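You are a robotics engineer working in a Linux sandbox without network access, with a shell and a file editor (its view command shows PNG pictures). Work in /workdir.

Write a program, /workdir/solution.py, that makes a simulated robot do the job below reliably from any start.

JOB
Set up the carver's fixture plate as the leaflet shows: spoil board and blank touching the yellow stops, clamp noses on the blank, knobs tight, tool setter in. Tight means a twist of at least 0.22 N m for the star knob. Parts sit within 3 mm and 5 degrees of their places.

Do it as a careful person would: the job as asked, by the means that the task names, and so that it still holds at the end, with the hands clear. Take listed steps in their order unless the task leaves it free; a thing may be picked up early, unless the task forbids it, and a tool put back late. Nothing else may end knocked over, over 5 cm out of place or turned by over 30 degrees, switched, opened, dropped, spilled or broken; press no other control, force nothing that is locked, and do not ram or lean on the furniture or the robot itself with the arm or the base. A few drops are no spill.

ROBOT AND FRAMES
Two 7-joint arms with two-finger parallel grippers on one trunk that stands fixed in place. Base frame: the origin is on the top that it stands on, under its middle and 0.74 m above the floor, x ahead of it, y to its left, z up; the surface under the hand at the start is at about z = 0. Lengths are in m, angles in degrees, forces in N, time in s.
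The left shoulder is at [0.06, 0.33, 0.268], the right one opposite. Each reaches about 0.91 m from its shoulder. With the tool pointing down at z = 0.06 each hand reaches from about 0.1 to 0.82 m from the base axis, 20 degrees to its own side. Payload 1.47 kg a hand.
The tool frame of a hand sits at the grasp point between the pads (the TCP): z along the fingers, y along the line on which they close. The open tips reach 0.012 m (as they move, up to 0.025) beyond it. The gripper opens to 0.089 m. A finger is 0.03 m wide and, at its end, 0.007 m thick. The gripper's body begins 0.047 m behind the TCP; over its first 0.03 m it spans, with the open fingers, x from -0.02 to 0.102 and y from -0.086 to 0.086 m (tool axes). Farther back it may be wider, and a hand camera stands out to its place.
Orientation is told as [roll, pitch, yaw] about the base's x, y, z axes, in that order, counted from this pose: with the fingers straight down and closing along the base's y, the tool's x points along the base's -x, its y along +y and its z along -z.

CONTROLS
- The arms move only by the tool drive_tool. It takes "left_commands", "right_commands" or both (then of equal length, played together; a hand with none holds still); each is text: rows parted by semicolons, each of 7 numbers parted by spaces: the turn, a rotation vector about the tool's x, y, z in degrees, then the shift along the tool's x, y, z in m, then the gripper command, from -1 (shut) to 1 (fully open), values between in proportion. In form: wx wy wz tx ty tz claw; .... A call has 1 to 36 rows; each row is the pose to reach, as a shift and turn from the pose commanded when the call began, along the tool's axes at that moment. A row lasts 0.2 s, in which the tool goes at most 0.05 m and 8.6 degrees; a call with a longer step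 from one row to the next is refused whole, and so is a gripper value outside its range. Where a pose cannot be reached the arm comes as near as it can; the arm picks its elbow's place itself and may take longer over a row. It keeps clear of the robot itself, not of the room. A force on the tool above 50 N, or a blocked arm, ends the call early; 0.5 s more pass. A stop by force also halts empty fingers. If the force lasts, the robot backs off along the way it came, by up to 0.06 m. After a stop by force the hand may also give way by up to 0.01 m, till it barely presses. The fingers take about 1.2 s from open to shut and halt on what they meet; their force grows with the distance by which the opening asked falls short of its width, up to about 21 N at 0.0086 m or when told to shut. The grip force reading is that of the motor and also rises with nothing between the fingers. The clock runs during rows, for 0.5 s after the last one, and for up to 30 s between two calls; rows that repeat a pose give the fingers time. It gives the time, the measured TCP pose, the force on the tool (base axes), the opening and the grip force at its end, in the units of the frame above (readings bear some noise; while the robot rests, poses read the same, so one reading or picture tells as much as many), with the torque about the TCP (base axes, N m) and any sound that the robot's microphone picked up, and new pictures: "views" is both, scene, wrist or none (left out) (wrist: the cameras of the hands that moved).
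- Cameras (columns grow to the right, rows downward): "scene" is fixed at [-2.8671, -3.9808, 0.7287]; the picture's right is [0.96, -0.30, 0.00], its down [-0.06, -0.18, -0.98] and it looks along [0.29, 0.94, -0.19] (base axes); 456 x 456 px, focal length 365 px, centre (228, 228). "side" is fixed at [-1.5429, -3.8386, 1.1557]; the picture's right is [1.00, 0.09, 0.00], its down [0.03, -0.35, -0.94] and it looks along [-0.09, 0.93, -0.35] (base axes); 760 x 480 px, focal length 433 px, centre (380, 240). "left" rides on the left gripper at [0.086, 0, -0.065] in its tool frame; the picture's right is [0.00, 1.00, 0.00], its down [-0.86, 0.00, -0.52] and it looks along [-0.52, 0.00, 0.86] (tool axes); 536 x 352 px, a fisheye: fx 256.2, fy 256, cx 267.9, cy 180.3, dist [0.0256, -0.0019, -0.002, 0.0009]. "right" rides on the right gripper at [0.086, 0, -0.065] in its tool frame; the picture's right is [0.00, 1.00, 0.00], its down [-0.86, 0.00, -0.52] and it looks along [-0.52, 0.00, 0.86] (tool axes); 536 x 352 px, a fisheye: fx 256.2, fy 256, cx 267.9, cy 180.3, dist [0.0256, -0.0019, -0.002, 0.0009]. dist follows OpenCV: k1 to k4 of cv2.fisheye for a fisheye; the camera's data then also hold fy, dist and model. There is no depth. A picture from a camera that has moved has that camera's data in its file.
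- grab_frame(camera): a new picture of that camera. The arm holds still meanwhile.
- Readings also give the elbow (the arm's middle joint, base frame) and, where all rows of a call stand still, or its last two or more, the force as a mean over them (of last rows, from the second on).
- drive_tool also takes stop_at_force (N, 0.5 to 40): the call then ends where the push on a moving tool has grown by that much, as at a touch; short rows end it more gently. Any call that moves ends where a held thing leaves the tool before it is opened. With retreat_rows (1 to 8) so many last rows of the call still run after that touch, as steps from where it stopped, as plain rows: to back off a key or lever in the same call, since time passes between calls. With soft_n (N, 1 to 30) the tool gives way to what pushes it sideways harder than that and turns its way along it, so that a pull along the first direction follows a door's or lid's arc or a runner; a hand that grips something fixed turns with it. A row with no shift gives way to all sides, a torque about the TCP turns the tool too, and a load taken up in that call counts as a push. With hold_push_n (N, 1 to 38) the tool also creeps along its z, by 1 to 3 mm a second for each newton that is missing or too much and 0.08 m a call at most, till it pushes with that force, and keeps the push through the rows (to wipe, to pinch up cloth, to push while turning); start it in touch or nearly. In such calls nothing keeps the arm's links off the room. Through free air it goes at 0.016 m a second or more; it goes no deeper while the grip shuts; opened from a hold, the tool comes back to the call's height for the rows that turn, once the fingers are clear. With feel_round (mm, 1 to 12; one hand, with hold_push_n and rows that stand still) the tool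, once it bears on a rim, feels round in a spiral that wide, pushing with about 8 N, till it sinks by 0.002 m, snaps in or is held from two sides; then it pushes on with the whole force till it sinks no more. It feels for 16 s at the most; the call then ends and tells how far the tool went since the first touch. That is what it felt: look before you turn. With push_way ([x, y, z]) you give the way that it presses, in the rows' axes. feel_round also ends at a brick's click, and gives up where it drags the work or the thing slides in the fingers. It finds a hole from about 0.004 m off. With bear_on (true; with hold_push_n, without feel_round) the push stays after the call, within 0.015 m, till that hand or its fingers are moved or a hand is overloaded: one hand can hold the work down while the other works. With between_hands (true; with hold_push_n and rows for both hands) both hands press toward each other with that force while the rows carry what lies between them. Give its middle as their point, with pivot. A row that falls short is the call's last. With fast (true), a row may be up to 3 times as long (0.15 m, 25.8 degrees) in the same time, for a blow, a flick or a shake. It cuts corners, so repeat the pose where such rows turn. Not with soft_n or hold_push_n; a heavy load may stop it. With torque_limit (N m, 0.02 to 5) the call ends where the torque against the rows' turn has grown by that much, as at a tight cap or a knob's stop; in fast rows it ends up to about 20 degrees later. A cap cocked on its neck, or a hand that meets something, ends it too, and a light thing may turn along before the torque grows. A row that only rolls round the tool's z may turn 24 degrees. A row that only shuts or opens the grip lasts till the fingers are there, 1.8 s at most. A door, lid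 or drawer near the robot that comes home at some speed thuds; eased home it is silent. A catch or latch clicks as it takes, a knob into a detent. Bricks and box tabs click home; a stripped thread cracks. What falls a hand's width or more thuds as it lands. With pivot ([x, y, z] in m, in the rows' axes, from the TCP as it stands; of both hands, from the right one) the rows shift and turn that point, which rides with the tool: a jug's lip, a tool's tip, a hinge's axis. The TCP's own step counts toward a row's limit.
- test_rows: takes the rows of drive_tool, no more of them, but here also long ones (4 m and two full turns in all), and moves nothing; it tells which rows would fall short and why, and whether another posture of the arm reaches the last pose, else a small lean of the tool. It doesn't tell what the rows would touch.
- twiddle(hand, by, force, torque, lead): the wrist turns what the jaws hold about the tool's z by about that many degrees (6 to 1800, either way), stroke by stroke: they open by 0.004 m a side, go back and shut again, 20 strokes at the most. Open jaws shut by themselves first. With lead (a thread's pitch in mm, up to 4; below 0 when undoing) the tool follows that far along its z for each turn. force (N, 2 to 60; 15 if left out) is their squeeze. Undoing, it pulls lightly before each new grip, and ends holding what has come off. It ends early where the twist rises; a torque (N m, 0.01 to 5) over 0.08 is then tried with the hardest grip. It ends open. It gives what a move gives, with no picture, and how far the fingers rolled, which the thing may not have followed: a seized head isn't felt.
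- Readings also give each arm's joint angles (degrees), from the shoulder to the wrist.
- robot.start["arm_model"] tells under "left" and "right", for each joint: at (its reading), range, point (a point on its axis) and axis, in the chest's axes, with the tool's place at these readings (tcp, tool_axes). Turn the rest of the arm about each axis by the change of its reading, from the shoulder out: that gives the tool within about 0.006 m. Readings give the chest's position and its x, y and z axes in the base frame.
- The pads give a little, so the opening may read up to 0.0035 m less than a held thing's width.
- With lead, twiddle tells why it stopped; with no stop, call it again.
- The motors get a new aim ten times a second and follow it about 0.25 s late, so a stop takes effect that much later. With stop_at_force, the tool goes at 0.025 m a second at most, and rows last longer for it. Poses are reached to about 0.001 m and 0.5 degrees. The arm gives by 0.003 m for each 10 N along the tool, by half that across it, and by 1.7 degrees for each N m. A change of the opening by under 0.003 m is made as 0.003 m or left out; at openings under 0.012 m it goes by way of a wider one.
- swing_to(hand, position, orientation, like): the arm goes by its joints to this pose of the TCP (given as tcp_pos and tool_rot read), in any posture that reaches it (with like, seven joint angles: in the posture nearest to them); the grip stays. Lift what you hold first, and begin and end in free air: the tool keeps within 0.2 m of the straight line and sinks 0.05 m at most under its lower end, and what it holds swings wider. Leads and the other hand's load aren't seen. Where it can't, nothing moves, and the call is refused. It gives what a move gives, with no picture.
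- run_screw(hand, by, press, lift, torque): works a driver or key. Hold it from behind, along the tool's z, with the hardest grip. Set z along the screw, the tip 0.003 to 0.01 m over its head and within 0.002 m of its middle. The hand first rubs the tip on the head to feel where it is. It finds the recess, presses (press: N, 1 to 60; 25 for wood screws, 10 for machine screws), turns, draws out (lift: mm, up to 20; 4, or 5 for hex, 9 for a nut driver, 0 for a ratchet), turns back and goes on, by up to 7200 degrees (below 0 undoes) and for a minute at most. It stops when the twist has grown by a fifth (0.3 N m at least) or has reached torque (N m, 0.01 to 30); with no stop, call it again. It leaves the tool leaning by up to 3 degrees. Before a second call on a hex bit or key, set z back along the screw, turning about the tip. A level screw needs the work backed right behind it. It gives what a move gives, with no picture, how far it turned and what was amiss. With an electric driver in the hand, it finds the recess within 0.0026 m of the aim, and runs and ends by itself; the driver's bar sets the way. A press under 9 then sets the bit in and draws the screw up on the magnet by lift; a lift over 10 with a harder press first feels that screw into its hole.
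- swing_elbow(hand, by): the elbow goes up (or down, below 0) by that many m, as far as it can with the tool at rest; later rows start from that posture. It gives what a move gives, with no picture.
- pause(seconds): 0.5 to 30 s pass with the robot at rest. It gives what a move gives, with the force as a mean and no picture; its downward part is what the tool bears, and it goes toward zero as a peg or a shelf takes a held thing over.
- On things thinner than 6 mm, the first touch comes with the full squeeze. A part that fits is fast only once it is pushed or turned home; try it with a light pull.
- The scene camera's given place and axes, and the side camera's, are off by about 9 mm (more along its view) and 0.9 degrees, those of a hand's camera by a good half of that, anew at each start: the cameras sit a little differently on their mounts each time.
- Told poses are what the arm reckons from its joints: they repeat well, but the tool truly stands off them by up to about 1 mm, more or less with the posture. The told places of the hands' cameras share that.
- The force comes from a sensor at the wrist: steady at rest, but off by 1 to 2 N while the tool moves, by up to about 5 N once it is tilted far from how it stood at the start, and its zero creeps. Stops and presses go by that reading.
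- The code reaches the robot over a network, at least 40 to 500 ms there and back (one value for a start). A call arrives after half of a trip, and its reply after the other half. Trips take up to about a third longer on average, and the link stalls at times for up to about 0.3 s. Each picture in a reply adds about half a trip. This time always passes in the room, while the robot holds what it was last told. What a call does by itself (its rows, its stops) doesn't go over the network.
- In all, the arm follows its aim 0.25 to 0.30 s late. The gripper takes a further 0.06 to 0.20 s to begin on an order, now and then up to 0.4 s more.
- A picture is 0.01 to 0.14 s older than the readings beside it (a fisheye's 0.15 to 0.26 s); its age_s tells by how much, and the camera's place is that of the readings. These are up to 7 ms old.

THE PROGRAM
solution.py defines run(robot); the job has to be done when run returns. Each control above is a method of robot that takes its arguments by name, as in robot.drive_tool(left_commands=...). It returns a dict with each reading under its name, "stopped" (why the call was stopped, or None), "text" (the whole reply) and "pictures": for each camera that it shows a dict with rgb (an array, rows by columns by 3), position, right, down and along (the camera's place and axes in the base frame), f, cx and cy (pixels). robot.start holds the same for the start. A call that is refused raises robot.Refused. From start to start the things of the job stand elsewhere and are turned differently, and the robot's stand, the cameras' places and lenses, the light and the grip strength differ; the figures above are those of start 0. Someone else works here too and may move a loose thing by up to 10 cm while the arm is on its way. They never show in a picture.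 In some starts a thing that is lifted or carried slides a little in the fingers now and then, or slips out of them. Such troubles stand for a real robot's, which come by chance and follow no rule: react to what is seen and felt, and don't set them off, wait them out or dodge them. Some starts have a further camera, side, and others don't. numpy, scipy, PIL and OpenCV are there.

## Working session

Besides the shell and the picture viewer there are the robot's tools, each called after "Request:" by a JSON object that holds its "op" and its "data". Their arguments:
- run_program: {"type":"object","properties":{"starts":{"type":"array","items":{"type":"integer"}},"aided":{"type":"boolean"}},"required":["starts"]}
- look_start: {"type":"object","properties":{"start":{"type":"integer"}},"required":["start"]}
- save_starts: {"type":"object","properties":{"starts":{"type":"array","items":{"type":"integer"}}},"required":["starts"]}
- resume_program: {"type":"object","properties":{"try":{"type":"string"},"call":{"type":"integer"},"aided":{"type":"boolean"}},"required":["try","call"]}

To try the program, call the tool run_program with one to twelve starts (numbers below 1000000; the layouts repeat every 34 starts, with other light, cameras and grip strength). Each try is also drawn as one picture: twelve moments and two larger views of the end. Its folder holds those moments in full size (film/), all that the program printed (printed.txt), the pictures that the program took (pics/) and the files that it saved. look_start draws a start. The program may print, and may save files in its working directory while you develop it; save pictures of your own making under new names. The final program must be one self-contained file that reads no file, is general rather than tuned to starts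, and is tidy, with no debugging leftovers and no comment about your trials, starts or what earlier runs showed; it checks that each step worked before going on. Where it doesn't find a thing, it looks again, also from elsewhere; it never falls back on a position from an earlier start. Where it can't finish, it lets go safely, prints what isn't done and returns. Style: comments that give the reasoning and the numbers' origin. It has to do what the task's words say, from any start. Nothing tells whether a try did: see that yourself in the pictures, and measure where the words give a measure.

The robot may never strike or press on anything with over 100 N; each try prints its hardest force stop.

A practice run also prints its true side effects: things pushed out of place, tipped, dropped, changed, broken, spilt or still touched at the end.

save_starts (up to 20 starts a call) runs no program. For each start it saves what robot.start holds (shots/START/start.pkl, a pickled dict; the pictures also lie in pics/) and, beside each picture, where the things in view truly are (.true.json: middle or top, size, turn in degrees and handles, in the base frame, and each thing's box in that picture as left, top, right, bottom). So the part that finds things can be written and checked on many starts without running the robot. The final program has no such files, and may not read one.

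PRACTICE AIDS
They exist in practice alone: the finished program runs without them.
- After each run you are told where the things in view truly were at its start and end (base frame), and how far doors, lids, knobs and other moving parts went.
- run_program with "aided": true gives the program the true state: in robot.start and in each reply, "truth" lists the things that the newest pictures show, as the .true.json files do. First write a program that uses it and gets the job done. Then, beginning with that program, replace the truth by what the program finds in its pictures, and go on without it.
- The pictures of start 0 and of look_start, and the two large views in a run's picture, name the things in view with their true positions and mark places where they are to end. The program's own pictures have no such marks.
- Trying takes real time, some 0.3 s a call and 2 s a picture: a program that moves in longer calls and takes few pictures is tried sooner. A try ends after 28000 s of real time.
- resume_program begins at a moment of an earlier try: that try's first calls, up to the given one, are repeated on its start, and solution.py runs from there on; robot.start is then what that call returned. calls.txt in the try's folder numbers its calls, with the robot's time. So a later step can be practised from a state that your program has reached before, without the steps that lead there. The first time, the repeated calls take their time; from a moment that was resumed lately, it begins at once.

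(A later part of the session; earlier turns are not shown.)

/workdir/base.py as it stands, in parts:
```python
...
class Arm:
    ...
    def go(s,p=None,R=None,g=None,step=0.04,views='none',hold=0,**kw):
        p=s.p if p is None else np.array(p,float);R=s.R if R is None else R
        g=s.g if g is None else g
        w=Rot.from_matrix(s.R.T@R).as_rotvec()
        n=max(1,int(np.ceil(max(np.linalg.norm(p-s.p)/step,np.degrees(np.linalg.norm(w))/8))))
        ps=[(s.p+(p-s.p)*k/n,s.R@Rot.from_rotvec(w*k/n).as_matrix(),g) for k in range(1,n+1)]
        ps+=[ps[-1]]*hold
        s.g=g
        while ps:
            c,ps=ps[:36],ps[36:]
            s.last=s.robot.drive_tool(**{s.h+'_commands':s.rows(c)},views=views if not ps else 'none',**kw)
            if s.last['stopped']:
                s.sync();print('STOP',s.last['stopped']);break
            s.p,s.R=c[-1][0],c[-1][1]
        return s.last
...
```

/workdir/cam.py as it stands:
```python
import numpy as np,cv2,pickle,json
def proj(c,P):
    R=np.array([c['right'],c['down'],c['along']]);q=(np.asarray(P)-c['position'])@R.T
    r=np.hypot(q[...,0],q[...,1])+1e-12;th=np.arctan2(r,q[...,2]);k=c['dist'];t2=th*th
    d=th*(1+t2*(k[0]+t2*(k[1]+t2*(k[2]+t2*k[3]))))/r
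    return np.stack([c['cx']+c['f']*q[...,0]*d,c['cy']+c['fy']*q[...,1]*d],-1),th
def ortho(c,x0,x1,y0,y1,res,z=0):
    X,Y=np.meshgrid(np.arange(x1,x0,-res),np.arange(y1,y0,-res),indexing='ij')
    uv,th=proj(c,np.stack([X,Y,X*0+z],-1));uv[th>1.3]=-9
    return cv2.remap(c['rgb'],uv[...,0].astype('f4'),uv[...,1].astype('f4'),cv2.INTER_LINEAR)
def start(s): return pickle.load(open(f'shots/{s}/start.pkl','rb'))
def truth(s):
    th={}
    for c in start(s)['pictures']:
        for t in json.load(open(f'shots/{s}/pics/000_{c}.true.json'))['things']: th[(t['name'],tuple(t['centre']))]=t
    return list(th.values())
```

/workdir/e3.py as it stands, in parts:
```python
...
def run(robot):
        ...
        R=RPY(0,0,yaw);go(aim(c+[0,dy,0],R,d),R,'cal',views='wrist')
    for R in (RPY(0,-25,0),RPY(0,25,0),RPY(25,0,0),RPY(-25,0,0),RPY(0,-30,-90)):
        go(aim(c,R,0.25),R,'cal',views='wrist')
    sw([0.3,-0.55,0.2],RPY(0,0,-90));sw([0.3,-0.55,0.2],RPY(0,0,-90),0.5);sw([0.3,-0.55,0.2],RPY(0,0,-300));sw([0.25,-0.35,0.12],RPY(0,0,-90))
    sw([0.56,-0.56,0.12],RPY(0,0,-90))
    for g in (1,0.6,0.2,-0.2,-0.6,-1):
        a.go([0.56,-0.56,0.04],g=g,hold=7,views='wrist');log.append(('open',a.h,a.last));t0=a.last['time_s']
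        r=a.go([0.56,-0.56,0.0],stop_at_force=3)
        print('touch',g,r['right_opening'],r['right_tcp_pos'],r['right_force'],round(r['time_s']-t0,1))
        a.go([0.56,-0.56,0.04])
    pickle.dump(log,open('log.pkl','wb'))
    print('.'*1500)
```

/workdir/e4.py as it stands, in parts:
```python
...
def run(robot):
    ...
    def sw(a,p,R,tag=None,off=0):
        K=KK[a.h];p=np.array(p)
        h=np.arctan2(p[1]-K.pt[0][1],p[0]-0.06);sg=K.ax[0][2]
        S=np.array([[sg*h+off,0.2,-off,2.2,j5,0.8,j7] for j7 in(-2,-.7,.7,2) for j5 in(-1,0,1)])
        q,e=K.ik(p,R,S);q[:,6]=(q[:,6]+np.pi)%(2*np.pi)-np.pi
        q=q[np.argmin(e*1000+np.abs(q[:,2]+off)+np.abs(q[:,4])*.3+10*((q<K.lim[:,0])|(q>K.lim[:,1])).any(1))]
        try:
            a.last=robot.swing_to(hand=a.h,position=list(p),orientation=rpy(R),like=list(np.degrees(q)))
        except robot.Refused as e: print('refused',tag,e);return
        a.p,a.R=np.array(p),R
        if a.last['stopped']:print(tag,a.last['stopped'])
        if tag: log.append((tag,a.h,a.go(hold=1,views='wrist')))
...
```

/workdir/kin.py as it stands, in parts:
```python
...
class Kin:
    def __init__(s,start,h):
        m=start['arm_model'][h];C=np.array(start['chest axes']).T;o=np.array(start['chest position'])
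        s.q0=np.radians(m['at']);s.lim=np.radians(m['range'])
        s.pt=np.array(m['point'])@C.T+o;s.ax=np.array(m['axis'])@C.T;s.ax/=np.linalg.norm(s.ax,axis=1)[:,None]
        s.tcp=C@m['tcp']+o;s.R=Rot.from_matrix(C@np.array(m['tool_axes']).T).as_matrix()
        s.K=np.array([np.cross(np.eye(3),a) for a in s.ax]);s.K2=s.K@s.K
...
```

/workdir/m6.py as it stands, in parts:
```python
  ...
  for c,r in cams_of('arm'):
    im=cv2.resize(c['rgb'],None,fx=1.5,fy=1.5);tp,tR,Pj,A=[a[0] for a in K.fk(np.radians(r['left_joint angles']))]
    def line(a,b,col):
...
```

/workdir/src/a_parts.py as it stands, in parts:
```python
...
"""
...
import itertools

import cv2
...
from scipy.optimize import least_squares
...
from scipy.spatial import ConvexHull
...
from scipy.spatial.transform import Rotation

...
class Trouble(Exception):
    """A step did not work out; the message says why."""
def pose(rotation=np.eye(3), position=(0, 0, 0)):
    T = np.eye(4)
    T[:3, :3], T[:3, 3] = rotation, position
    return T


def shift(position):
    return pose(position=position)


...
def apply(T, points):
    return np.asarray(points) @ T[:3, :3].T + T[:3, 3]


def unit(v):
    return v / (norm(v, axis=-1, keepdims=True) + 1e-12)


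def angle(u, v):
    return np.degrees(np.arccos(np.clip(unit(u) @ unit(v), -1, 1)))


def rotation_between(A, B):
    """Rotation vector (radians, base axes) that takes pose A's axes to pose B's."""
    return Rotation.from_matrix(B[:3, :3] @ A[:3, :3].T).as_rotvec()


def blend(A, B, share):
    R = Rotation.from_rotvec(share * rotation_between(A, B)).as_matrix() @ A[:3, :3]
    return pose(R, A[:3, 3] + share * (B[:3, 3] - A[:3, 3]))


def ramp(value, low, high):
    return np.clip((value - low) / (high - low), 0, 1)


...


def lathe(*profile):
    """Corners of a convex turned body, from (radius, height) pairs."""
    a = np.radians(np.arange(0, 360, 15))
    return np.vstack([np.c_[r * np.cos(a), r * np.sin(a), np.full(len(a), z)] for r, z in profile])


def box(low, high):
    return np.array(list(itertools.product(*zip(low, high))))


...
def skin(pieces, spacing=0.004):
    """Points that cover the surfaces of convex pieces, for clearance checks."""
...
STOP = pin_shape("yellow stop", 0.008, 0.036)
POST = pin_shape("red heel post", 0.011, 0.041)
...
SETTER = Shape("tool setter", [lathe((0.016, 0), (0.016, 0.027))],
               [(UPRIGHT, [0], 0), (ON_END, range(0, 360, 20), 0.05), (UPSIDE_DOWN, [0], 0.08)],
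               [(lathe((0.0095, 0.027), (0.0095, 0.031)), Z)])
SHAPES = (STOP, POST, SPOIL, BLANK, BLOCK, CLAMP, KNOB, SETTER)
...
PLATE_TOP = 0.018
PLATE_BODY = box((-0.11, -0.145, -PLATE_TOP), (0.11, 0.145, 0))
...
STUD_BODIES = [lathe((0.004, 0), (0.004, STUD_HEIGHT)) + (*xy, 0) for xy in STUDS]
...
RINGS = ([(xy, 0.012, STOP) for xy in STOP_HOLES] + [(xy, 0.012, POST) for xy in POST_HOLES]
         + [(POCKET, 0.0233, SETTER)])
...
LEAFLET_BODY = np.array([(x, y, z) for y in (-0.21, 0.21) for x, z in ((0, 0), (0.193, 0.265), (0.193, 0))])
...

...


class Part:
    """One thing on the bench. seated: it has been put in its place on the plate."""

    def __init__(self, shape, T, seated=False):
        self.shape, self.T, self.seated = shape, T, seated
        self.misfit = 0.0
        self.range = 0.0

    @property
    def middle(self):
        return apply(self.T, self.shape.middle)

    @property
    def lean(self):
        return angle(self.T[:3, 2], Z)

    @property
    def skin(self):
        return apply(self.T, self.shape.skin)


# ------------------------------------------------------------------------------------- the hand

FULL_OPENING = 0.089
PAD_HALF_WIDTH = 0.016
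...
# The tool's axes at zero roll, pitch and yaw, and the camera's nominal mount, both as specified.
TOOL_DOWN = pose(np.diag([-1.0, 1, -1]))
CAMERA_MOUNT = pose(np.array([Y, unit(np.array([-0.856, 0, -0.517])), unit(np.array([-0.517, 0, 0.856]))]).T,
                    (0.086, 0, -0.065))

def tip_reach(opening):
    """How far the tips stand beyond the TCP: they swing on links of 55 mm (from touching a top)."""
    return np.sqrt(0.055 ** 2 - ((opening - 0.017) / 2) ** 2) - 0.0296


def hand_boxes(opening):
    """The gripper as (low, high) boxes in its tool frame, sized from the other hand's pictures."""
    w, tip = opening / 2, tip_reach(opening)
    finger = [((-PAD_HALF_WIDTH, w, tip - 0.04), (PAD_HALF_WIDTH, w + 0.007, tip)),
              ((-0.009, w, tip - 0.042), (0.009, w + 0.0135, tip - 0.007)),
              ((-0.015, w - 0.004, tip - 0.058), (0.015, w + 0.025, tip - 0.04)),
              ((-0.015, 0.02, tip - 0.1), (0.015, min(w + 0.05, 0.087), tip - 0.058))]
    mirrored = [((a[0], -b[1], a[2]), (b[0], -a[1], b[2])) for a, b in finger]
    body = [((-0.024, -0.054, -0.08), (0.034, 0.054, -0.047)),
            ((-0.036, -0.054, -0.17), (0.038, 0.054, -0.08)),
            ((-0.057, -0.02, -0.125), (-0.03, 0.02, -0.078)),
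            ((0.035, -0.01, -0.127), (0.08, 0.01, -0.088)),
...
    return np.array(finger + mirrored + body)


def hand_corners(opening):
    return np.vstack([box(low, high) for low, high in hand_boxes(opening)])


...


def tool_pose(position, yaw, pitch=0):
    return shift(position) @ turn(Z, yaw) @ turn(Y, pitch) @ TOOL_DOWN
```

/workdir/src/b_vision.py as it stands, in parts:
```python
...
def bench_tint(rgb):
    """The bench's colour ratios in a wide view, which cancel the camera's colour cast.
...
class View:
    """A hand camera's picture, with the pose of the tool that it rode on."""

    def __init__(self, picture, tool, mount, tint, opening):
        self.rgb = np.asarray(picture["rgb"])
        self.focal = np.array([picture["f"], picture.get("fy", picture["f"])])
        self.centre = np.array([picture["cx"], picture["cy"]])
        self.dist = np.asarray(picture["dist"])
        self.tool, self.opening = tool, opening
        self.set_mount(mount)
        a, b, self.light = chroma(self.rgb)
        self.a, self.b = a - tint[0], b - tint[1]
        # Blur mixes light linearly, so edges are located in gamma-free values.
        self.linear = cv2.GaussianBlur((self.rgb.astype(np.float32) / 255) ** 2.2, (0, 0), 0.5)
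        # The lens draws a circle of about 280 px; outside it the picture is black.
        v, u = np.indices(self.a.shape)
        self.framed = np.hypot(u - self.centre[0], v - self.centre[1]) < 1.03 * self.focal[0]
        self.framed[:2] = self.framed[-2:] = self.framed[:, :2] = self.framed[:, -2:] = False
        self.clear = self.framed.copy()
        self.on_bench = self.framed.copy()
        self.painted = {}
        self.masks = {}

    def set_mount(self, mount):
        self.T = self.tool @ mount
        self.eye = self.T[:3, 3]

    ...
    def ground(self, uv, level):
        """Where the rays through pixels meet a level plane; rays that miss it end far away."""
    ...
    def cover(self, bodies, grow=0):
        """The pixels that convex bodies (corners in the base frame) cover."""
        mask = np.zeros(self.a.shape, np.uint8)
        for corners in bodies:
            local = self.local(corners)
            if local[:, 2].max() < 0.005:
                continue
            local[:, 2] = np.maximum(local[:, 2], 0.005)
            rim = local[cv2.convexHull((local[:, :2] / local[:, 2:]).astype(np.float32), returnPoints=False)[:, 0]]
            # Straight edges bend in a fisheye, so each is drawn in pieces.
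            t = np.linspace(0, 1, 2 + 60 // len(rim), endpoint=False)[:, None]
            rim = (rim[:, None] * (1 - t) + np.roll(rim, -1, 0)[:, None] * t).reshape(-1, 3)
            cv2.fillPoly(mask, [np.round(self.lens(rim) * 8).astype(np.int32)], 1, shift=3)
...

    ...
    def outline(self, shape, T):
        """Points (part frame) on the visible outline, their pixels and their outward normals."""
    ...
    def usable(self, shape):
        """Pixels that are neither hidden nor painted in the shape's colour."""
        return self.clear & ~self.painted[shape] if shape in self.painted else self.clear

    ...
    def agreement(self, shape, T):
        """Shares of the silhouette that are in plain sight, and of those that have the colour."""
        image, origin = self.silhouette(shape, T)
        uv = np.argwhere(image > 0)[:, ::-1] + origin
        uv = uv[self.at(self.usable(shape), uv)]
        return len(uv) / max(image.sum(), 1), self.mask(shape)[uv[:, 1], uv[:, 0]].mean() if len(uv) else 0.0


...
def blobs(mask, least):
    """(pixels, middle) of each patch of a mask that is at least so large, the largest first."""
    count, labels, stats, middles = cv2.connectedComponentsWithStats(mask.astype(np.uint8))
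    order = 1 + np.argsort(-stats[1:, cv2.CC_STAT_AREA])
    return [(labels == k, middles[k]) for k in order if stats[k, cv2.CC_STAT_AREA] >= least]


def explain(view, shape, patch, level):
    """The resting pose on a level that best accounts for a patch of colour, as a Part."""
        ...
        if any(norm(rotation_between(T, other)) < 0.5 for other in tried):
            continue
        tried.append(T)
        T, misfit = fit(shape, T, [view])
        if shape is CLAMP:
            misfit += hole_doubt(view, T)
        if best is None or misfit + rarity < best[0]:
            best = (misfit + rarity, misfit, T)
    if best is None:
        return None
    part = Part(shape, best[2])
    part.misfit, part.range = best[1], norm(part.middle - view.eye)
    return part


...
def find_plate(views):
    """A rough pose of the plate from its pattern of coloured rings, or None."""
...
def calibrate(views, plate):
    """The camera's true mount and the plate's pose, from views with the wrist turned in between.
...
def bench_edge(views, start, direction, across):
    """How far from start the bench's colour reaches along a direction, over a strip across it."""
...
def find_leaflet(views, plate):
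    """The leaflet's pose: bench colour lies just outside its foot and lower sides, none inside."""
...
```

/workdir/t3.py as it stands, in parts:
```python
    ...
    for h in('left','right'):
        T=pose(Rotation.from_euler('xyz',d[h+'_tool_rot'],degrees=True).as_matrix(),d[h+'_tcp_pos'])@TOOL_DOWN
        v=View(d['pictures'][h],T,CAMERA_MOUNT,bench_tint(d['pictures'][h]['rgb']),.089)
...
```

```bash
cd /workdir && cat > src/c_motion.py <<'E'
# --------------------------------------------------------------------------------------- moving

# Apart from the leaflet, the highest thing is a knob set on its stud's tip, at 0.086 m.
CLUTTER = 0.09
HOVER = CLUTTER + 0.015
# Air to leave round the arm's links; the walls and the leaflet are placed to about 0.01 m.
AIR = 0.012
# Joint travel left unused: near the last joint's limit drive_tool swings the elbow out instead.
JOINT_RESERVE = np.radians([(8, 8), (8, 8), (8, 8), (18, 12), (6, 6), (8, 35), (22, 22)])
# A joint's weight in the length of a way: the first ones move the most.
JOINT_WEIGHTS = np.array([1, 1, 0.8, 0.8, 0.5, 0.5, 0.3])
# The links as pairs of balls: (from joint, to joint, share of the way, joint along whose axis the
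# two lie apart, their distance from the middle, radius). The first three make the upper arm.
LINK_BALLS = [(1, 2, 0, 1, 0.06, 0.065), (1, 2, 0.35, 1, 0.04, 0.06), (1, 2, 0.7, 1, 0.005, 0.055),
              (2, 3, 0, 3, 0.02, 0.055), (3, 4, 0, 3, 0.05, 0.06), (3, 4, 0.25, 3, 0.04, 0.06),
              (3, 4, 0.5, 3, 0.01, 0.06), (3, 4, 0.75, 5, 0.03, 0.055), (3, 4, 1, 5, 0.03, 0.055)]
LINKS = 2 * len(LINK_BALLS)
UPPER_ARM = 6


def hand_balls(opening):
    """The gripper, its camera and the last link as (x, y, z, radius) in the tool frame."""
    w, tip = opening / 2, tip_reach(opening)
    pairs = [(0, w + 0.005, tip - 0.014, 0.019), (0, w + 0.012, tip - 0.046, 0.022),
             (0, min(w + 0.022, 0.06), tip - 0.08, 0.03), (0.003, 0.028, -0.075, 0.037), (0, 0.022, -0.122, 0.045)]
    single = [(0, 0, -0.175, 0.052), (0, 0, -0.245, 0.058), (-0.04, 0, -0.1, 0.03),
              (0.058, 0, -0.107, 0.026), (0.092, 0, -0.081, 0.029)]
    return np.array(pairs + [(x, -y, z, r) for x, y, z, r in pairs] + single)


def pillar_gap(points, xy, radius, top):
    beside, above = norm(points[..., :2] - xy, axis=-1) - radius, points[..., 2] - top
    return np.where((beside > 0) & (above > 0), np.hypot(beside, above), np.maximum(beside, above))


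def carry(tools, points):
    """Points of the tool frame in the base frame, for each of many tool poses."""
    return points @ tools[:, :3, :3].transpose(0, 2, 1) + tools[:, None, :3, 3]


class Room:
    """What the arms keep clear of. The bench stands in a corner, with walls left and ahead.

    Until they are seen, the walls count as close and the leaflet as standing anywhere.
    """

    def __init__(self):
        self.left, self.front, self.right = 0.48, 0.66, None
        self.leaflet = None

    @property
    def floor(self):
        return LEAFLET_BODY[:, 2].max() + 0.01 if self.leaflet is None else CLUTTER

    def gap(self, points):
        gaps = [self.left - points[..., 1], self.front - points[..., 0]]
        gaps += [pillar_gap(points, (0, 0), *size) for size in MAST]
        if self.leaflet is not None:
            local = apply(inv(self.leaflet), points)
            gaps.append((local @ LEAFLET_FACES[:, :3].T + LEAFLET_FACES[:, 3]).max(-1))
        return np.min(gaps, 0)


class Chain:
    """An arm's kinematics, for many postures (radians) at once."""

    def __init__(self, start, side):
        model = start["arm_model"][side]
        chest = pose(Rotation.from_matrix(np.transpose(start["chest axes"])).as_matrix(), start["chest position"])
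        self.told = np.radians(model["at"])
        self.limits = np.radians(model["range"]) + JOINT_RESERVE * (1, -1)
        self.points = apply(chest, model["point"])
        self.axes = unit(np.array(model["axis"]) @ chest[:3, :3].T)
        self.tool = chest @ pose(Rotation.from_matrix(np.transpose(model["tool_axes"])).as_matrix(), model["tcp"])
        self.shoulder = self.points[0]

    def forward(self, q):
        """The tool poses, and a point on and the direction of each joint's axis."""
        R, t = np.tile(np.eye(3), (len(q), 1, 1)), np.zeros((len(q), 3))
        points, axes = [], []
        for point, axis, change in zip(self.points, self.axes, (q - self.told).T[..., None, None]):
            points.append(R @ point + t)
            axes.append(R @ axis)
            K = np.cross(np.eye(3), axis)
            R = R @ (np.eye(3) + np.sin(change) * K + (1 - np.cos(change)) * (K @ K))
            t = points[-1] - R @ point
        moved = np.tile(np.eye(4), (len(q), 1, 1))
        moved[:, :3, :3], moved[:, :3, 3] = R, t
        return moved @ self.tool, np.stack(points, 1), np.stack(axes, 1)

    def solve(self, targets, q):
        """The postures nearest to q that reach the targets, as drive_tool picks them, and which do."""
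        q, todo = q.copy(), np.arange(len(q))
        for _ in range(25):
            tools, points, axes = self.forward(q[todo])
            turns = Rotation.from_matrix(targets[todo, :3, :3] @ tools[:, :3, :3].transpose(0, 2, 1)).as_rotvec()
            error = np.hstack([targets[todo, :3, 3] - tools[:, :3, 3], 0.3 * turns])
            J = np.concatenate([np.cross(axes, tools[:, None, :3, 3] - points), 0.3 * axes], 2)
            step = (J @ np.linalg.solve(J.transpose(0, 2, 1) @ J + 2e-4 * np.eye(6), error[..., None]))[..., 0]
            q[todo] += step / np.maximum(1, abs(step).max(1, keepdims=True) / 0.35)
            todo = todo[abs(error).max(1) > 2e-4]
            if not len(todo):
                break
        return q, ~np.isin(np.arange(len(q)), todo)

    def postures(self, targets):
        """Several postures for each target: elbow up or swung aside, wrist plain or flipped.

        Returns them with the number of the target that each one reaches.
        """
        starts = [(swing, wrist, bend) for swing in (0, -0.7, 0.7) for wrist, bend in ((0, 0.9), (2.4, -0.5), (-2.4, -0.5))]
        which = np.repeat(np.arange(len(targets)), len(starts))
        swing, wrist, bend = np.tile(starts, (len(targets), 1)).T
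        targets = targets[which]
        ahead = targets[:, :3, 3] - 0.2 * targets[:, :3, 2] - self.shoulder
        heading = np.arctan2(ahead[:, 1], ahead[:, 0]) * np.sign(self.axes[0, 2])
        q = np.stack(np.broadcast_arrays(heading + swing, 0.3, -swing, 1.9, wrist, bend, 0.0), 1)
        tools, _, axes = self.forward(q)
        have, want = tools[:, :3, 0], targets[:, :3, 0]
        q[:, 6] = np.arctan2((np.cross(have, want) * axes[:, 6]).sum(1), (have * want).sum(1))
        q, reached = self.solve(targets, q)
        q[:, ::2] = (q[:, ::2] + np.pi) % (2 * np.pi) - np.pi
        keep = reached & self.allows(q)
        return q[keep], which[keep]

    def allows(self, q):
        return ((q > self.limits[:, 0]) & (q < self.limits[:, 1])).all(1)

    def balls(self, q, hand):
        """The tool poses, and the middles and radii of the links' balls followed by the hand's."""
        tools, points, axes = self.forward(q)
        links = [points[:, a] + share * (points[:, b] - points[:, a]) + side * offset * axes[:, c]
                 for a, b, share, c, offset, _ in LINK_BALLS for side in (1, -1)]
        middles = np.concatenate([np.stack(links, 1), carry(tools, hand[:, :3])], 1)
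        return tools, middles, np.r_[np.repeat([ball[-1] for ball in LINK_BALLS], 2), hand[:, 3]]


class Arm:
    """One arm with its hand and camera. load: the held part's corners in the tool frame."""

    def __init__(self, robot, side, room):
        self.robot, self.side, self.room = robot, side, room
        self.chain = Chain(robot.start, side)
        self.other = self.rest = None
        self.mount, self.plate = CAMERA_MOUNT, None
        self.tint = bench_tint(np.asarray(robot.start["pictures"][side]["rgb"]))
        self.aim, self.load = FULL_OPENING, NO_LOAD
        self.dice = np.random.default_rng(0)
        self.read(robot.start)

    def read(self, reply):
        rotation = Rotation.from_euler("xyz", reply[self.side + "_tool_rot"], degrees=True).as_matrix()
        self.T = pose(rotation, reply[self.side + "_tcp_pos"]) @ TOOL_DOWN
        self.q = np.radians(reply[self.side + "_joint angles"])
        self.opening = reply[self.side + "_opening"]
        self.force = np.array(reply[self.side + "_force"])
        self.reply = reply

    def call(self, control, **arguments):
        """Use one of the robot's controls; tells why it was stopped, if it was."""
        try:
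            self.read(getattr(self.robot, control)(**arguments))
        except self.robot.Refused as refusal:
            raise Trouble(f"{control} was refused: {refusal}") from None
        return self.reply["stopped"]

    def drive(self, poses, views="none", **options):
        """Go through poses, one a row.

        Rows count from the measured pose, so the servo's steady error cancels out.
        """
        for first in range(0, len(poses), 36):
            rows = []
            for T in poses[first:first + 36]:
                step = inv(self.T) @ T
                rows.append([*Rotation.from_matrix(step[:3, :3]).as_rotvec(degrees=True), *step[:3, 3],
                             2 * self.aim / FULL_OPENING - 1])
            text = "; ".join(" ".join(f"{value:.5f}" for value in row) for row in rows)
            stopped = self.call("drive_tool", **{self.side + "_commands": text}, views=views, **options)
            if stopped:
                return stopped
        return None

    def move(self, target, step=0.04, **options):
        return self.drive(line(self.T, target, step), **options)

    def set_opening(self, opening):
        self.aim = float(np.clip(opening, 0, FULL_OPENING))
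        self.drive([self.T] * 2)

    def picture(self):
        """Two still rows first, because a picture is up to 0.26 s older than the readings."""
        self.drive([self.T] * 2, views="wrist")
        if self.side not in self.reply["pictures"]:
            self.call("grab_frame", camera=self.side)
        return self.view()

    def view(self):
        view = View(self.reply["pictures"][self.side], self.T, self.mount, self.tint, self.opening)
        view.clear &= ~view.cover([apply(self.T, box(*size)) for size in hand_boxes(self.opening)[:9]], 2)
        return view

    def clearance(self, q, opening, load, other_q, aloft=True):
        """The least air round the arm in each posture; aloft: also under the hand and its load."""
        hand = hand_balls(opening)
        if len(load):
            # Five balls along the load's longest extent.
            middle = load.mean(0)
            along = np.linalg.svd(load - middle, full_matrices=False)[2][0]
            reach = (load - middle) @ along
            girth = norm(load - middle - np.outer(reach, along), axis=1).max()
            spots = middle + np.outer(np.linspace(-1, 1, 5) * max(abs(reach).max() - girth / 2, 0), along)
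            hand = np.vstack([hand, np.c_[spots, np.full(5, girth)]])
        tools, middles, radii = self.chain.balls(q, hand)
        _, theirs, their_radii = self.other.chain.balls(other_q[None], hand_balls(FULL_OPENING))
        moving, sizes = middles[:, 2:], radii[2:]
        gaps = [self.room.gap(moving) - sizes,
                pillar_gap(moving, self.other.chain.shoulder[:2], *COLUMN) - sizes,
                cdist(moving.reshape(-1, 3), theirs[0]).reshape(len(q), len(sizes), -1) - their_radii - sizes[:, None] - AIR,
                pillar_gap(middles[:, LINKS - 4:], self.chain.shoulder[:2], *COLUMN) - radii[LINKS - 4:],
                norm(middles[:, LINKS:, None] - middles[:, None, :UPPER_ARM], axis=3) - radii[LINKS:, None] - radii[:UPPER_ARM],
                middles[:, UPPER_ARM:LINKS, 2] - radii[UPPER_ARM:LINKS] - self.room.floor + AIR]
        if aloft:
            gaps.append(carry(tools, np.vstack([hand_corners(opening), load]))[..., 2] - self.room.floor + AIR)
        return np.min([gap.reshape(len(q), -1).min(1) for gap in gaps], 0)

    def reach(self, tools, opening, load=NO_LOAD):
        """For each tool pose, the best posture to come straight down on it from, and its cost.

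        The cost is infinite where there is none. The other arm is taken to be at rest.
        """
        tools = np.array(tools)
        best, costs = np.zeros((len(tools), 7)), np.full(len(tools), np.inf)
        lifts = np.maximum(HOVER - carry(tools, np.vstack([hand_corners(opening), load]))[..., 2].min(1), 0)
        q, which = self.chain.postures(tools)
        air = np.full(len(q), np.inf)
        for share in (0, 0.5, 1):
            if not len(q):
                return best, costs
            raised = tools[which]
            raised[:, 2, 3] += share * lifts[which]
            q, reached = self.chain.solve(raised, q)
            air = np.minimum(air, self.clearance(q, opening, load, self.other.rest, aloft=share == 1) + (share == 1) * AIR / 2)
            keep = reached & self.chain.allows(q) & (air > AIR)
            q, which, air = q[keep], which[keep], air[keep]
        # Prefer a plain posture with air round it and the last joint well inside its range.
        cost = (0.12 * norm((q - self.q) * JOINT_WEIGHTS, axis=1) + 0.2 * abs(q[:, 2]) + 0.25 * abs(q[:, 4])
                + 0.4 * ramp(abs(q[:, 6]), 2.0, 2.7) + 0.5 * ramp(q[:, 3], 0.9, 0.3) + ramp(air, 2 * AIR, AIR))
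        for n in np.argsort(-cost):
            best[which[n]], costs[which[n]] = q[n], cost[n]
        return best, costs

    def route(self, goal):
        """Postures that lead to the goal by straight joint moves, from a lazily checked road map."""
        def air(q):
            return self.clearance(q, self.opening, self.load, self.other.q)

        nodes, verdicts = np.array([self.q, goal]), {}
        needed = min(AIR, air(nodes).min() - 0.003)
        for spread in (None, 0, 0.25, 0.5, 0.9):
            if spread is not None:
                q = np.linspace(self.q, goal, 7).repeat(8, 0) + self.dice.normal(0, spread, (56, 7))
                raised = self.chain.forward(q)[0]
                raised[:, 2, 3] += np.tile(np.linspace(0.02, 0.23, 8), 7)
                q = self.chain.solve(raised, q)[0]
                nodes = np.vstack([nodes, q[self.chain.allows(q) & (air(q) > AIR)]])
            # Every further leg costs a halt; a length of zero means that there is no leg.
            lengths = cdist(nodes * JOINT_WEIGHTS, nodes * JOINT_WEIGHTS) + 0.3
            for _ in range(120):
                for leg in [leg for leg, free in verdicts.items() if not free]:
                    lengths[leg] = 0
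                before = dijkstra(lengths, indices=0, return_predecessors=True)[1]
                way = [1]
                while way[0] > 0:
                    way.insert(0, before[way[0]])
                if way[0] < 0:
                    break
                for a, b in zip(way, way[1:]):
                    if (a, b) not in verdicts:
                        steps = 3 + int(norm((nodes[a] - nodes[b]) * JOINT_WEIGHTS) / 0.04)
                        verdicts[a, b] = air(np.linspace(nodes[a], nodes[b], steps)).min() > needed
                if all(verdicts[leg] for leg in zip(way, way[1:])):
                    return nodes[way[1:]]
        raise Trouble(f"the {self.side} arm finds no free way")

    def rise(self):
        """Go straight up until the hand and its load are above everything on the bench."""
        short = HOVER - apply(self.T, np.vstack([hand_corners(self.opening), self.load]))[:, 2].min()
        return self.move(shift(short * Z) @ self.T, 0.025) if short > 0.005 else None

    def swing(self, q):
        """swing_to moves all joints evenly unless the tool strays 0.2 m or sinks 0.05 m; then halve."""
        tools = self.chain.forward(np.linspace(self.q, q, 15))[0]
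        path = tools[:, :3, 3]
        if norm(path - np.linspace(path[0], path[-1], 15), axis=1).max() > 0.15 or path[:, 2].min() < path[[0, -1], 2].min() - 0.035:
            return self.swing((self.q + q) / 2) or self.swing(q)
        angles = Rotation.from_matrix((tools[-1] @ TOOL_DOWN)[:3, :3]).as_euler("xyz", degrees=True)
        return self.call("swing_to", hand=self.side, position=path[-1].tolist(), orientation=angles.tolist(),
                         like=np.degrees(q).tolist())

    def travel(self, goal):
        """Go to a posture above the bench's clutter."""
        stopped = self.rise()
        if not stopped and abs(goal - self.q).max() > 0.01:
            for q in self.route(goal):
                stopped = stopped or self.swing(q)
        if stopped:
            raise Trouble(f"the {self.side} arm was stopped on its way: {stopped}")


def line(start, end, step):
    """Poses from start to end, at most step and 7 degrees apart."""
    count = int(max(norm(end[:3, 3] - start[:3, 3]) / step, np.degrees(norm(rotation_between(start, end))) / 7)) + 1
    return [blend(start, end, (n + 1) / count) for n in range(count)]


class Relief:
    """The heights of things on the bench on a 1 mm grid, widened by each of several margins."""
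    CORNER = np.array([-0.15, -0.85])
    MARGINS = (1, 2, 3, 5, 8, 12)

    def __init__(self, bodies):
        # Heights are stored in half millimetres.
        self.height = np.zeros((1700, 1000), np.uint8)
        for corners in sorted(bodies, key=lambda corners: corners[:, 2].max()):
            rim = cv2.convexHull(np.round((corners[:, :2] - self.CORNER) * 8000).astype(np.int32))
            cv2.fillConvexPoly(self.height, rim, min(round(corners[:, 2].max() * 2000), 255), shift=3)
        self.widened = np.stack([cv2.dilate(self.height, disc(margin)) for margin in self.MARGINS], 2)

    def cells(self, points):
        cells = np.clip(np.round((points[..., :2] - self.CORNER) * 1000).astype(int), 0, (999, 1699))
        return cells[..., 1], cells[..., 0]

    def margin(self, points):
        """The widest margin (m) with which points can come straight down to where they are."""
        points = points[points[:, 2] < CLUTTER + 0.005]
        fits = (self.widened[self.cells(points)] / 2000 + 0.0008 < points[:, 2:]).all(0)
        return max(np.compress(fits, self.MARGINS), default=0) / 1000
E
python3 - <<'E'
import re
p='/workdir/src/a_parts.py';s=open(p).read()
s=s.replace("from scipy.spatial import ConvexHull\n","from scipy.sparse.csgraph import dijkstra\nfrom scipy.spatial import ConvexHull\nfrom scipy.spatial.distance import cdist\n")
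s=s.replace("import itertools\n","import functools\nimport itertools\n")
s=s.replace('''LEAFLET_FACES = np.unique(ConvexHull(LEAFLET_BODY).equations.round(6), axis=0)
''','''LEAFLET_FACES = np.vstack([np.unique(ConvexHull(LEAFLET_BODY).equations.round(6), axis=0), (0, 0, 1, -0.265)])

# The robot's own uprights as (radius, top): the mast with its foot, and the column under a shoulder.
MAST = [(0.025, 2.0), (0.072, 0.115)]
COLUMN = (0.068, 0.33)
''')
s=s.replace('''def lathe(*profile):''','''def disc(radius):
    return cv2.getStructuringElement(cv2.MORPH_ELLIPSE, (2 * radius + 1,) * 2)


def lathe(*profile):''')
s=s.replace('''PAD_HALF_WIDTH = 0.016
''','''PAD_HALF_WIDTH = 0.016
NO_LOAD = np.zeros((0, 3))
''')
s=s.replace('''            ((0.074, -0.016, -0.1), (0.11, 0.016, -0.062))]''','''            ((0.074, -0.016, -0.1), (0.11, 0.016, -0.062)),
            ((-0.046, -0.046, -0.29), (0.046, 0.046, -0.17))]''')
a=s.index("def box_distance");b=s.index("def tool_pose")
s=s[:a]+'''@functools.cache
def hand_skin(*openings):
    """Points all over the hand, with its fingers at each of the openings."""
    fingers = [box(*size) for opening in openings for size in hand_boxes(opening)[:8]]
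    return np.vstack([skin(fingers, 0.004), skin([box(*size) for size in hand_boxes(0)[8:]], 0.009),
                      *(hand_corners(opening) for opening in openings)])


'''+s[b:]
s=s.replace('''PLATE_SKIN = skin([PLATE_BODY], 0.006)
STUD_SKIN = skin(STUD_BODIES, 0.003)
''','')
open(p,'w').write(s)
p='/workdir/src/b_vision.py';s=open(p).read()
s=s.replace('''        if grow:
            mask = cv2.dilate(mask, cv2.getStructuringElement(cv2.MORPH_ELLIPSE, (2 * grow + 1,) * 2))
        return mask > 0''','''        return cv2.dilate(mask, disc(grow)) > 0''')
open(p,'w').write(s)
E
```

```text
(no output)
```

```bash
cd /workdir && cat > src/d_bench.py <<'E'
# ---------------------------------------------------------------------------- knowing the bench

# An idle arm waits folded high over its own shoulder, where the other can pass under it.
REST = np.radians([0, -30, 0, 70, 0, 125, 0])
# Beyond this range a pixel is wider than 1.8 mm, too coarse for a stop's outline.
SIGHT = 0.46


class Bench:
    """What is known of the things on the bench, and the looking that keeps it up to date."""

    def __init__(self, robot):
        self.room = Room()
        self.arms = left, right = [Arm(robot, side, self.room) for side in ("left", "right")]
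        left.other, right.other = right, left
        left.rest = right.rest = REST
        self.arm = left
        self.plate = None
        self.parts = []
        self.overviews = []

    def loose(self, shape):
        return [part for part in self.parts if part.shape is shape and part.place is None]

    def missing(self, shape):
        return shape.count - sum(part.shape is shape for part in self.parts)

    def set_plate(self, plate):
        self.plate = plate
        for part in self.parts:
            if part.place is not None:
                part.T = plate @ part.place

    def on_plate(self, point):
        return (abs(apply(inv(self.plate), point)[:2]) < PLATE_BODY[:, :2].max(0)).all()

    def relief(self, without=None):
        bodies = [apply(self.plate, body) for body in (PLATE_BODY, *STUD_BODIES)]
        return Relief(bodies + [body for part in self.parts if part is not without for body in part.bodies])

    def send(self, arm, q):
        """Bring an arm to a posture; only one arm is ever out over the bench."""
        arm.other.travel(arm.other.rest)
        self.arm = arm
        if arm.plate is not None:
            self.set_plate(arm.plate)
        arm.travel(q)

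    def look(self):
        """A picture from where the working hand is, with all that hides the bench marked."""
        view = self.arm.picture()
        uprights = [((0, 0), *size) for size in MAST] + [(arm.chain.shoulder[:2], *COLUMN) for arm in self.arms]
        hiding = [lathe((radius, 0), (radius, min(top, view.eye[2]))) + (*xy, 0) for xy, radius, top in uprights]
        view.clear &= ~view.cover(hiding)
        return view

    def look_at(self, point, distance, arms=None, unlike=()):
        """Aim a camera at a point, from another side than those of the views in unlike."""
        tools, costs = [], []
        for yaw, pitch in itertools.product(range(0, 360, 30), (0, 20)):
            tool = tool_pose((0, 0, 0), yaw, pitch)
            camera = tool @ CAMERA_MOUNT
            tool[:3, 3] = point - camera[:3, 3] - distance * camera[:3, 2]
            ray = point - np.outer(np.linspace(0.05, distance, 8), camera[:3, 2])
            tools.append(tool)
            costs.append(2 * (self.room.gap(ray).min() < 0.02)
                         + sum(3 * ramp(angle(camera[:2, 2], view.T[:2, 2]), 100, 20) for view in unlike))
        options = []
        for arm in arms or self.arms:
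            postures, reach = arm.reach(tools, arm.opening, arm.load)
            options += [(cost + 0.6 * (arm is not self.arm), arm, q) for cost, q in zip(reach + costs, postures)]
        cost, arm, q = min(options, key=lambda option: option[0])
        if np.isinf(cost):
            raise Trouble("no camera can be aimed there")
        self.send(arm, q)
        return self.look()

    def measure_room(self):
        """Walls stand where the bench's colour ends; the leaflet stands behind the plate."""
        origin = np.array([0.3, 0, 0]) if self.plate is None else self.plate[:3, 3] * (1, 1, 0)
        left = bench_edge(self.overviews, origin, Y, np.linspace(-0.15, 0.3, 40))
        front = bench_edge(self.overviews, origin, X, np.r_[np.linspace(-0.5, -0.3, 20), np.linspace(0.3, 0.5, 20)])
        if left is not None:
            self.room.left = origin[1] + left
        if front is not None:
            self.room.front = origin[0] + front
        if self.plate is not None:
            self.room.leaflet = find_leaflet(self.overviews, self.plate)

    def get_bearings(self):
        """Find the walls, the plate and the leaflet, and calibrate both hand cameras on the plate."""
        self.overviews = [arm.view() for arm in self.arms]
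        self.measure_room()
        self.plate = find_plate(self.overviews)
        for y in (0.1, -0.1, 0.3, -0.3, 0.0):
            if self.plate is None:
                self.overviews.append(self.look_at(np.array([0.3, y, 0]), 0.45, unlike=self.overviews[-1:]))
                self.plate = find_plate(self.overviews[-1:])
        if self.plate is None:
            raise Trouble("the fixture plate is nowhere to be seen")
        self.measure_room()
        for arm in self.arms[::-1]:
            self.calibrate_camera(arm)
        self.measure_room()

    def calibrate_camera(self, arm):
        """Only the last joint turns between the views, so the arm's own error stays the same."""
        for height in (0.14, 0.17, 0.2):
            tools = [tool_pose(apply(self.plate, [-0.01, 0, height]), yaw) for yaw in range(0, 360, 45)]
            postures, costs = arm.reach(tools, FULL_OPENING)
            views = []
            for roll in np.radians([-135, -45, 45, 135]) if np.isfinite(costs.min()) else ():
                self.send(arm, np.r_[postures[costs.argmin(), :6], roll])
                views.append(self.look())
            mount, plate, error = calibrate(views, self.plate)
            if error < 0.6:
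                for view in self.overviews + views:
                    if view.side == arm.side:
                        view.set_mount(mount)
                arm.mount, arm.plate = mount, plate
                self.set_plate(plate)
                self.overviews += views
                return
        raise Trouble(f"the {arm.side} camera cannot make out the plate's rings")

    def annotate(self, view):
        """Mark the leaflet, what lies off the bench, and the plate with its painted rings."""
        view.clear &= ~view.cover([apply(self.room.leaflet, LEAFLET_BODY)], 2)
        x, y, _ = view.ground(np.dstack(np.indices(view.a.shape)[::-1]), 0).transpose(2, 0, 1)
        # The plate stands in the middle of the bench's width, and the robot at its near edge.
        view.clear &= (x > -0.07) & (x < self.room.front) & (abs(y - self.plate[1, 3]) < self.room.left - self.plate[1, 3])
        view.on_bench &= ~view.cover([apply(self.plate, PLATE_BODY)], 3)
        for shape in (STOP, POST, SETTER):
            rings = [apply(self.plate, lathe((radius + 0.001, 0)) + (*xy, 0)) for xy, radius, colour in RINGS if colour is shape]
            view.painted[shape] = view.cover(rings, 2)

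    def sightings(self, view, shape, settled):
        """The parts of a shape that a view shows, apart from the settled ones."""
        left_over = (view.mask(shape) > 0.5) & view.usable(shape)
        left_over &= ~view.cover([body for part in settled for body in part.bodies], 4)
        left_over = cv2.morphologyEx(left_over.astype(np.uint8), cv2.MORPH_OPEN, disc(1)) > 0
        found, patches = [], blobs(left_over, 25)
        while patches and len(found) <= shape.count:
            patch, middle = patches.pop(0)
            spot = view.ground(middle, 0.015)
            distance = norm(spot - view.eye)
            # Seen end on, the slimmest part still fills a sixth of its bounding circle.
            filled = patch.sum() / (np.pi * (view.focal[0] * shape.radius / distance) ** 2)
            if distance > SIGHT + shape.radius or not 0.07 < filled < 2.5:
                continue
            part = explain(view, shape, patch, PLATE_TOP * self.on_plate(spot))
            if part is not None and part.credible(view):
                found.append(part)
                patches += blobs(patch & ~view.cover(part.bodies, 4), 25)
        return found

    def digest(self, view, focus=None):
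        """Bring the list of parts up to date with a view; focus is measured afresh in any case."""
        self.annotate(view)
        for shape in SHAPES:
            settled, gone = [part for part in self.parts if part.place is not None or part.held], []
            for part in self.loose(shape):
                seen, coloured = view.agreement(shape, part.T)
                distance = norm(part.middle - view.eye)
                if part.held or (seen > 0.6 and coloured < 0.25 and distance < SIGHT):
                    gone += [] if part.held else [part]
                elif part is not focus and (seen < 0.8 or (distance > 0.85 * part.range and coloured > 0.6)):
                    settled.append(part)
            for new in self.sightings(view, shape, settled):
                # It is a known part if it overlaps one, or if one has vanished or is one too many.
                known = sorted((part for part in self.loose(shape) if part not in settled),
                               key=lambda part: norm(part.middle - new.middle))
                same = [part for part in known if norm(part.middle - new.middle) < shape.radius] or gone
                if same:
                    old = min(same, key=lambda part: norm(part.middle - new.middle))
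                    old.adopt(new)
                    gone = [part for part in gone if part is not old]
                    settled.append(old)
                else:
                    self.parts.append(new)
                    settled.append(new)
            self.parts = [part for part in self.parts if part not in gone]
            while self.missing(shape) < 0:
                self.parts.remove(max(self.loose(shape), key=lambda part: (not part.held, part.misfit + part.range)))

    def survey(self, wanted=SHAPES, first=()):
        """Look over the bench, first from afar and then closer from other sides, until all is found."""
        y = self.plate[1, 3]
        spots = [(0.5, y + 0.33), (0.17, y + 0.33), (0.12, y), (0.52, y), (0.5, y - 0.33), (0.17, y - 0.33)]
        if self.arm.side == "right":
            spots.reverse()
        spots = [*first, *spots]
        taken = [[] for _ in spots]
        for distance in (0.33, 0.26, 0.3):
            for spot, views in zip(spots, taken):
                if not any(self.missing(shape) for shape in wanted):
                    return
                try:
                    views.append(self.look_at(np.array([*spot[:2], 0]), distance, unlike=views))
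                except Trouble as trouble:
                    print(f"Looking elsewhere: {trouble}.")
                    continue
                self.digest(views[-1])
E
python3 - <<'E'
p='/workdir/src/a_parts.py';s=open(p).read()
a=s.index("class Part:");b=s.index("# ------------------------------------------------------------------------------------- the hand")
s=s[:a]+'''class Part:
    """One thing on the bench. place: its pose on the plate once it is fitted; misfit and range:
    how badly its outline matched, and from how far, in the view that gave its pose."""

    def __init__(self, shape, T, view, misfit):
        self.shape, self.T, self.view, self.misfit = shape, T, view, misfit
        self.range = norm(self.middle - view.eye)
        self.place, self.held = None, False

    def adopt(self, other):
        self.T, self.view, self.misfit, self.range = other.T, other.view, other.misfit, other.range

    def credible(self, view):
        seen, coloured = view.agreement(self.shape, self.T)
        return seen > 0.6 and coloured > 0.55 and self.misfit < 0.7

    @property
    def middle(self):
        return apply(self.T, self.shape.middle)

    @property
    def lean(self):
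        return angle(self.T[:3, 2], Z)

    @property
    def bodies(self):
        return [apply(self.T, piece) for piece in (*self.shape.pieces, *(corners for corners, _ in self.shape.marks))]


'''+s[b:]
open(p,'w').write(s)
p='/workdir/src/b_vision.py';s=open(p).read()
s=s.replace('''    if best is None:
        return None
    part = Part(shape, best[2])
    part.misfit, part.range = best[1], norm(part.middle - view.eye)
    return part
''','''    return best and Part(shape, best[2], view, best[1])
''')
s=s.replace('''    def __init__(self, picture, tool, mount, tint, opening):
        self.rgb''','''    def __init__(self, picture, side, tool, mount, tint):
        self.rgb''').replace("self.tool, self.opening = tool, opening","self.side, self.tool = side, tool")
open(p,'w').write(s)
p='/workdir/src/c_motion.py';s=open(p).read()
s=s.replace('View(self.reply["pictures"][self.side], self.T, self.mount, self.tint, self.opening)','View(self.reply["pictures"][self.side], self.side, self.T, self.mount, self.tint)')
open(p,'w').write(s)
E
cat > src/dev.py <<'E'


# ======================================================================= DEV ONLY
import pickle, time, traceback, zlib
_real_run = run
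LOG = []
def _slim(r):
    r = dict(r)
    r['pictures'] = {k: {**v, 'rgb': cv2.imencode('.png', np.asarray(v['rgb']))[1].tobytes()} for k, v in (r.get('pictures') or {}).items() if k in ('left', 'right')}
    return r
class Spy:
    def __init__(s, robot):
        s.r = robot; s.start = robot.start; s.Refused = robot.Refused
        LOG.append(('start', {}, _slim(robot.start)))
    def __getattr__(s, name):
        def f(**kw):
            try: r = getattr(s.r, name)(**kw)
            except s.Refused as e:
                LOG.append((name, kw, str(e))); print(f'[{len(LOG)-1}] REFUSED', name, e); raise
            LOG.append((name, kw, _slim(r)))
            if name == 'swing_to':
                d = np.abs(np.array(r[kw['hand'] + '_joint angles']) - kw['like']).max()
                if d > 3: print(f'[{len(LOG)-1}] swing off by {d:.1f} deg')
            return r
        return f
def run(robot):
    t0 = time.process_time()
    try: _real_run(Spy(robot))
    except Exception: print(traceback.format_exc()[-1500:])
    pickle.dump(LOG, open('log.pkl', 'wb'))
    print(f'calls {len(LOG)} cpu {time.process_time()-t0:.0f}')
E
cat > x_survey.py <<'E'
def run(robot):
    b = Bench(robot)
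    b.get_bearings()
    y = b.plate[1, 3]
    for spot in [(0.5, y + 0.33), (0.17, y + 0.33), (0.12, y), (0.52, y), (0.5, y - 0.33), (0.17, y - 0.33)]:
        try: b.look_at(np.array([*spot, 0]), 0.33)
        except Trouble as e: print(spot, e)
    # hover views over true things, to tune the close fits offline
    things = {}
    for _, _, r in LOG:
        if isinstance(r, dict):
            for t in r.get('truth', []): things[t['name'], tuple(t['centre'])] = t
    rng = np.random.default_rng(int(abs(y) * 1e5))
    ts = [t for t in things.values() if t['name'] not in ('leaflet',) and abs(t['centre'][1] - y) < 0.55 and t['centre'][0] > -0.05]
    ts = [t for t in ts if t['tilt'] > 3 or rng.random() < 0.4]
    for t in sorted(ts, key=lambda t: t['centre'][1]):
        vs = []
        for k in range(3 if 3 < t['tilt'] < 85 else 1):
            try: vs.append(b.look_at(np.array(t['centre']), 0.2, unlike=vs, arms=[b.arm] if vs else None))
            except Trouble as e: print(t['name'], t['centre'], e)
    print(b.room.left - y, b.room.front - b.plate[0, 3])
E
cat > build.sh <<'E'
#!/bin/bash
# ./build.sh [final | experiment.py]
cd /workdir
join() { for f in "$@"; do cat $f; echo; echo; done | sed -e :a -e '/^\n*$/{$d;N;ba' -e '}'; }
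if [ "$1" = final ]; then join src/[a-z]_*.py > solution.py; else join src/[a-z]_*.py $1 src/dev.py > solution.py; fi
python3 -m py_compile solution.py && wc -l solution.py
E
chmod +x build.sh; ./build.sh x_survey.py
cat > lib.py <<'E'
import glob,pickle,time,sys
exec(compile('\n'.join(open(f).read() for f in sorted(glob.glob('/workdir/src/[a-z]_*.py'))),'/tmp/all.py','exec'))
open('/tmp/all.py','w').write('\n'.join(open(f).read() for f in sorted(glob.glob('/workdir/src/[a-z]_*.py'))))
np.set_printoptions(precision=4,suppress=True,linewidth=170)
def load(run):
    log=pickle.load(open(glob.glob(f'/workdir/runs/{run}*/log.pkl')[0],'rb'))
    for _,_,r in log:
        if isinstance(r,dict):
            for p in r['pictures'].values(): p['rgb']=cv2.imdecode(np.frombuffer(p['rgb'],np.uint8),1)
    return log
class Fake:
    """kinematic stand-in: moves as told, no pictures"""
    class Refused(Exception):pass
    def __init__(s,start): s.start=start
E
cat > t4.py <<'E'
from lib import *
import cam
for s in (0,2,9):
    d=cam.start(s);b=Bench(Fake(d))
    b.overviews=[a.view() for a in b.arms];b.measure_room();print(b.room.left,b.room.front)
    b.plate=find_plate(b.overviews);b.measure_room()
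    for a in b.arms:
        print(a.side,'rest',a.chain.forward(REST[None])[0][0,:3,3],a.clearance(np.array([a.q,REST]),.089,NO_LOAD,a.other.q))
        t0=time.time();print(np.degrees(a.route(REST)).round(),time.time()-t0)
        a.q=REST
    for a in b.arms:
        print(a.side)
        t0=time.time()
        for x in np.arange(.65,0,-.05):
            row=''
            for y in np.arange(.55,-.6,-.05):
                q,c=a.reach([tool_pose((x,y,.035),yw) for yw in range(0,360,45)],.03)
                row+=str(np.isfinite(c).sum()).replace('0','.')
            print(f'{x:.2f}',row)
        print(time.time()-t0)
    break
E
python3 t4.py
```

```text
1316 solution.py
0.505 0.745
left rest [0.2569 0.33   0.6415] [0.0317 0.0651]
[[  0. -30.   0.  70.   0. 125.   0.]] 0.00460505485534668
right rest [ 0.257  -0.3299  0.6414] [0.2052 0.198 ]
[[  0. -30.   0.  70.   0. 125.   0.]] 0.004236698150634766
left
0.65 ...244443..............
0.60 ...488885..............
0.55 ...488886..............
0.50 ...488887..............
0.45 ...48888877776666......
0.40 ...488888888887777.....
0.35 ...477788888888878.....
0.30 .......87888888777.....
0.25 .........7888888766....
0.20 .........7878865.......
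0.15 ..........53665........
0.10 .......................
0.05 .......................
5.394607782363892
right
0.65 ....................255
0.60 ....................588
0.55 ........5...........688
0.50 .......76...........788
0.45 ......77767777777778888
0.40 .....777788888888888888
0.35 .....878888888887777888
0.30 .....77788888878....878
0.25 ....6678888887........7
0.20 .......5688788.........
0.15 ........56636..........
0.10 .......................
0.05 .......................
5.214715957641602
```

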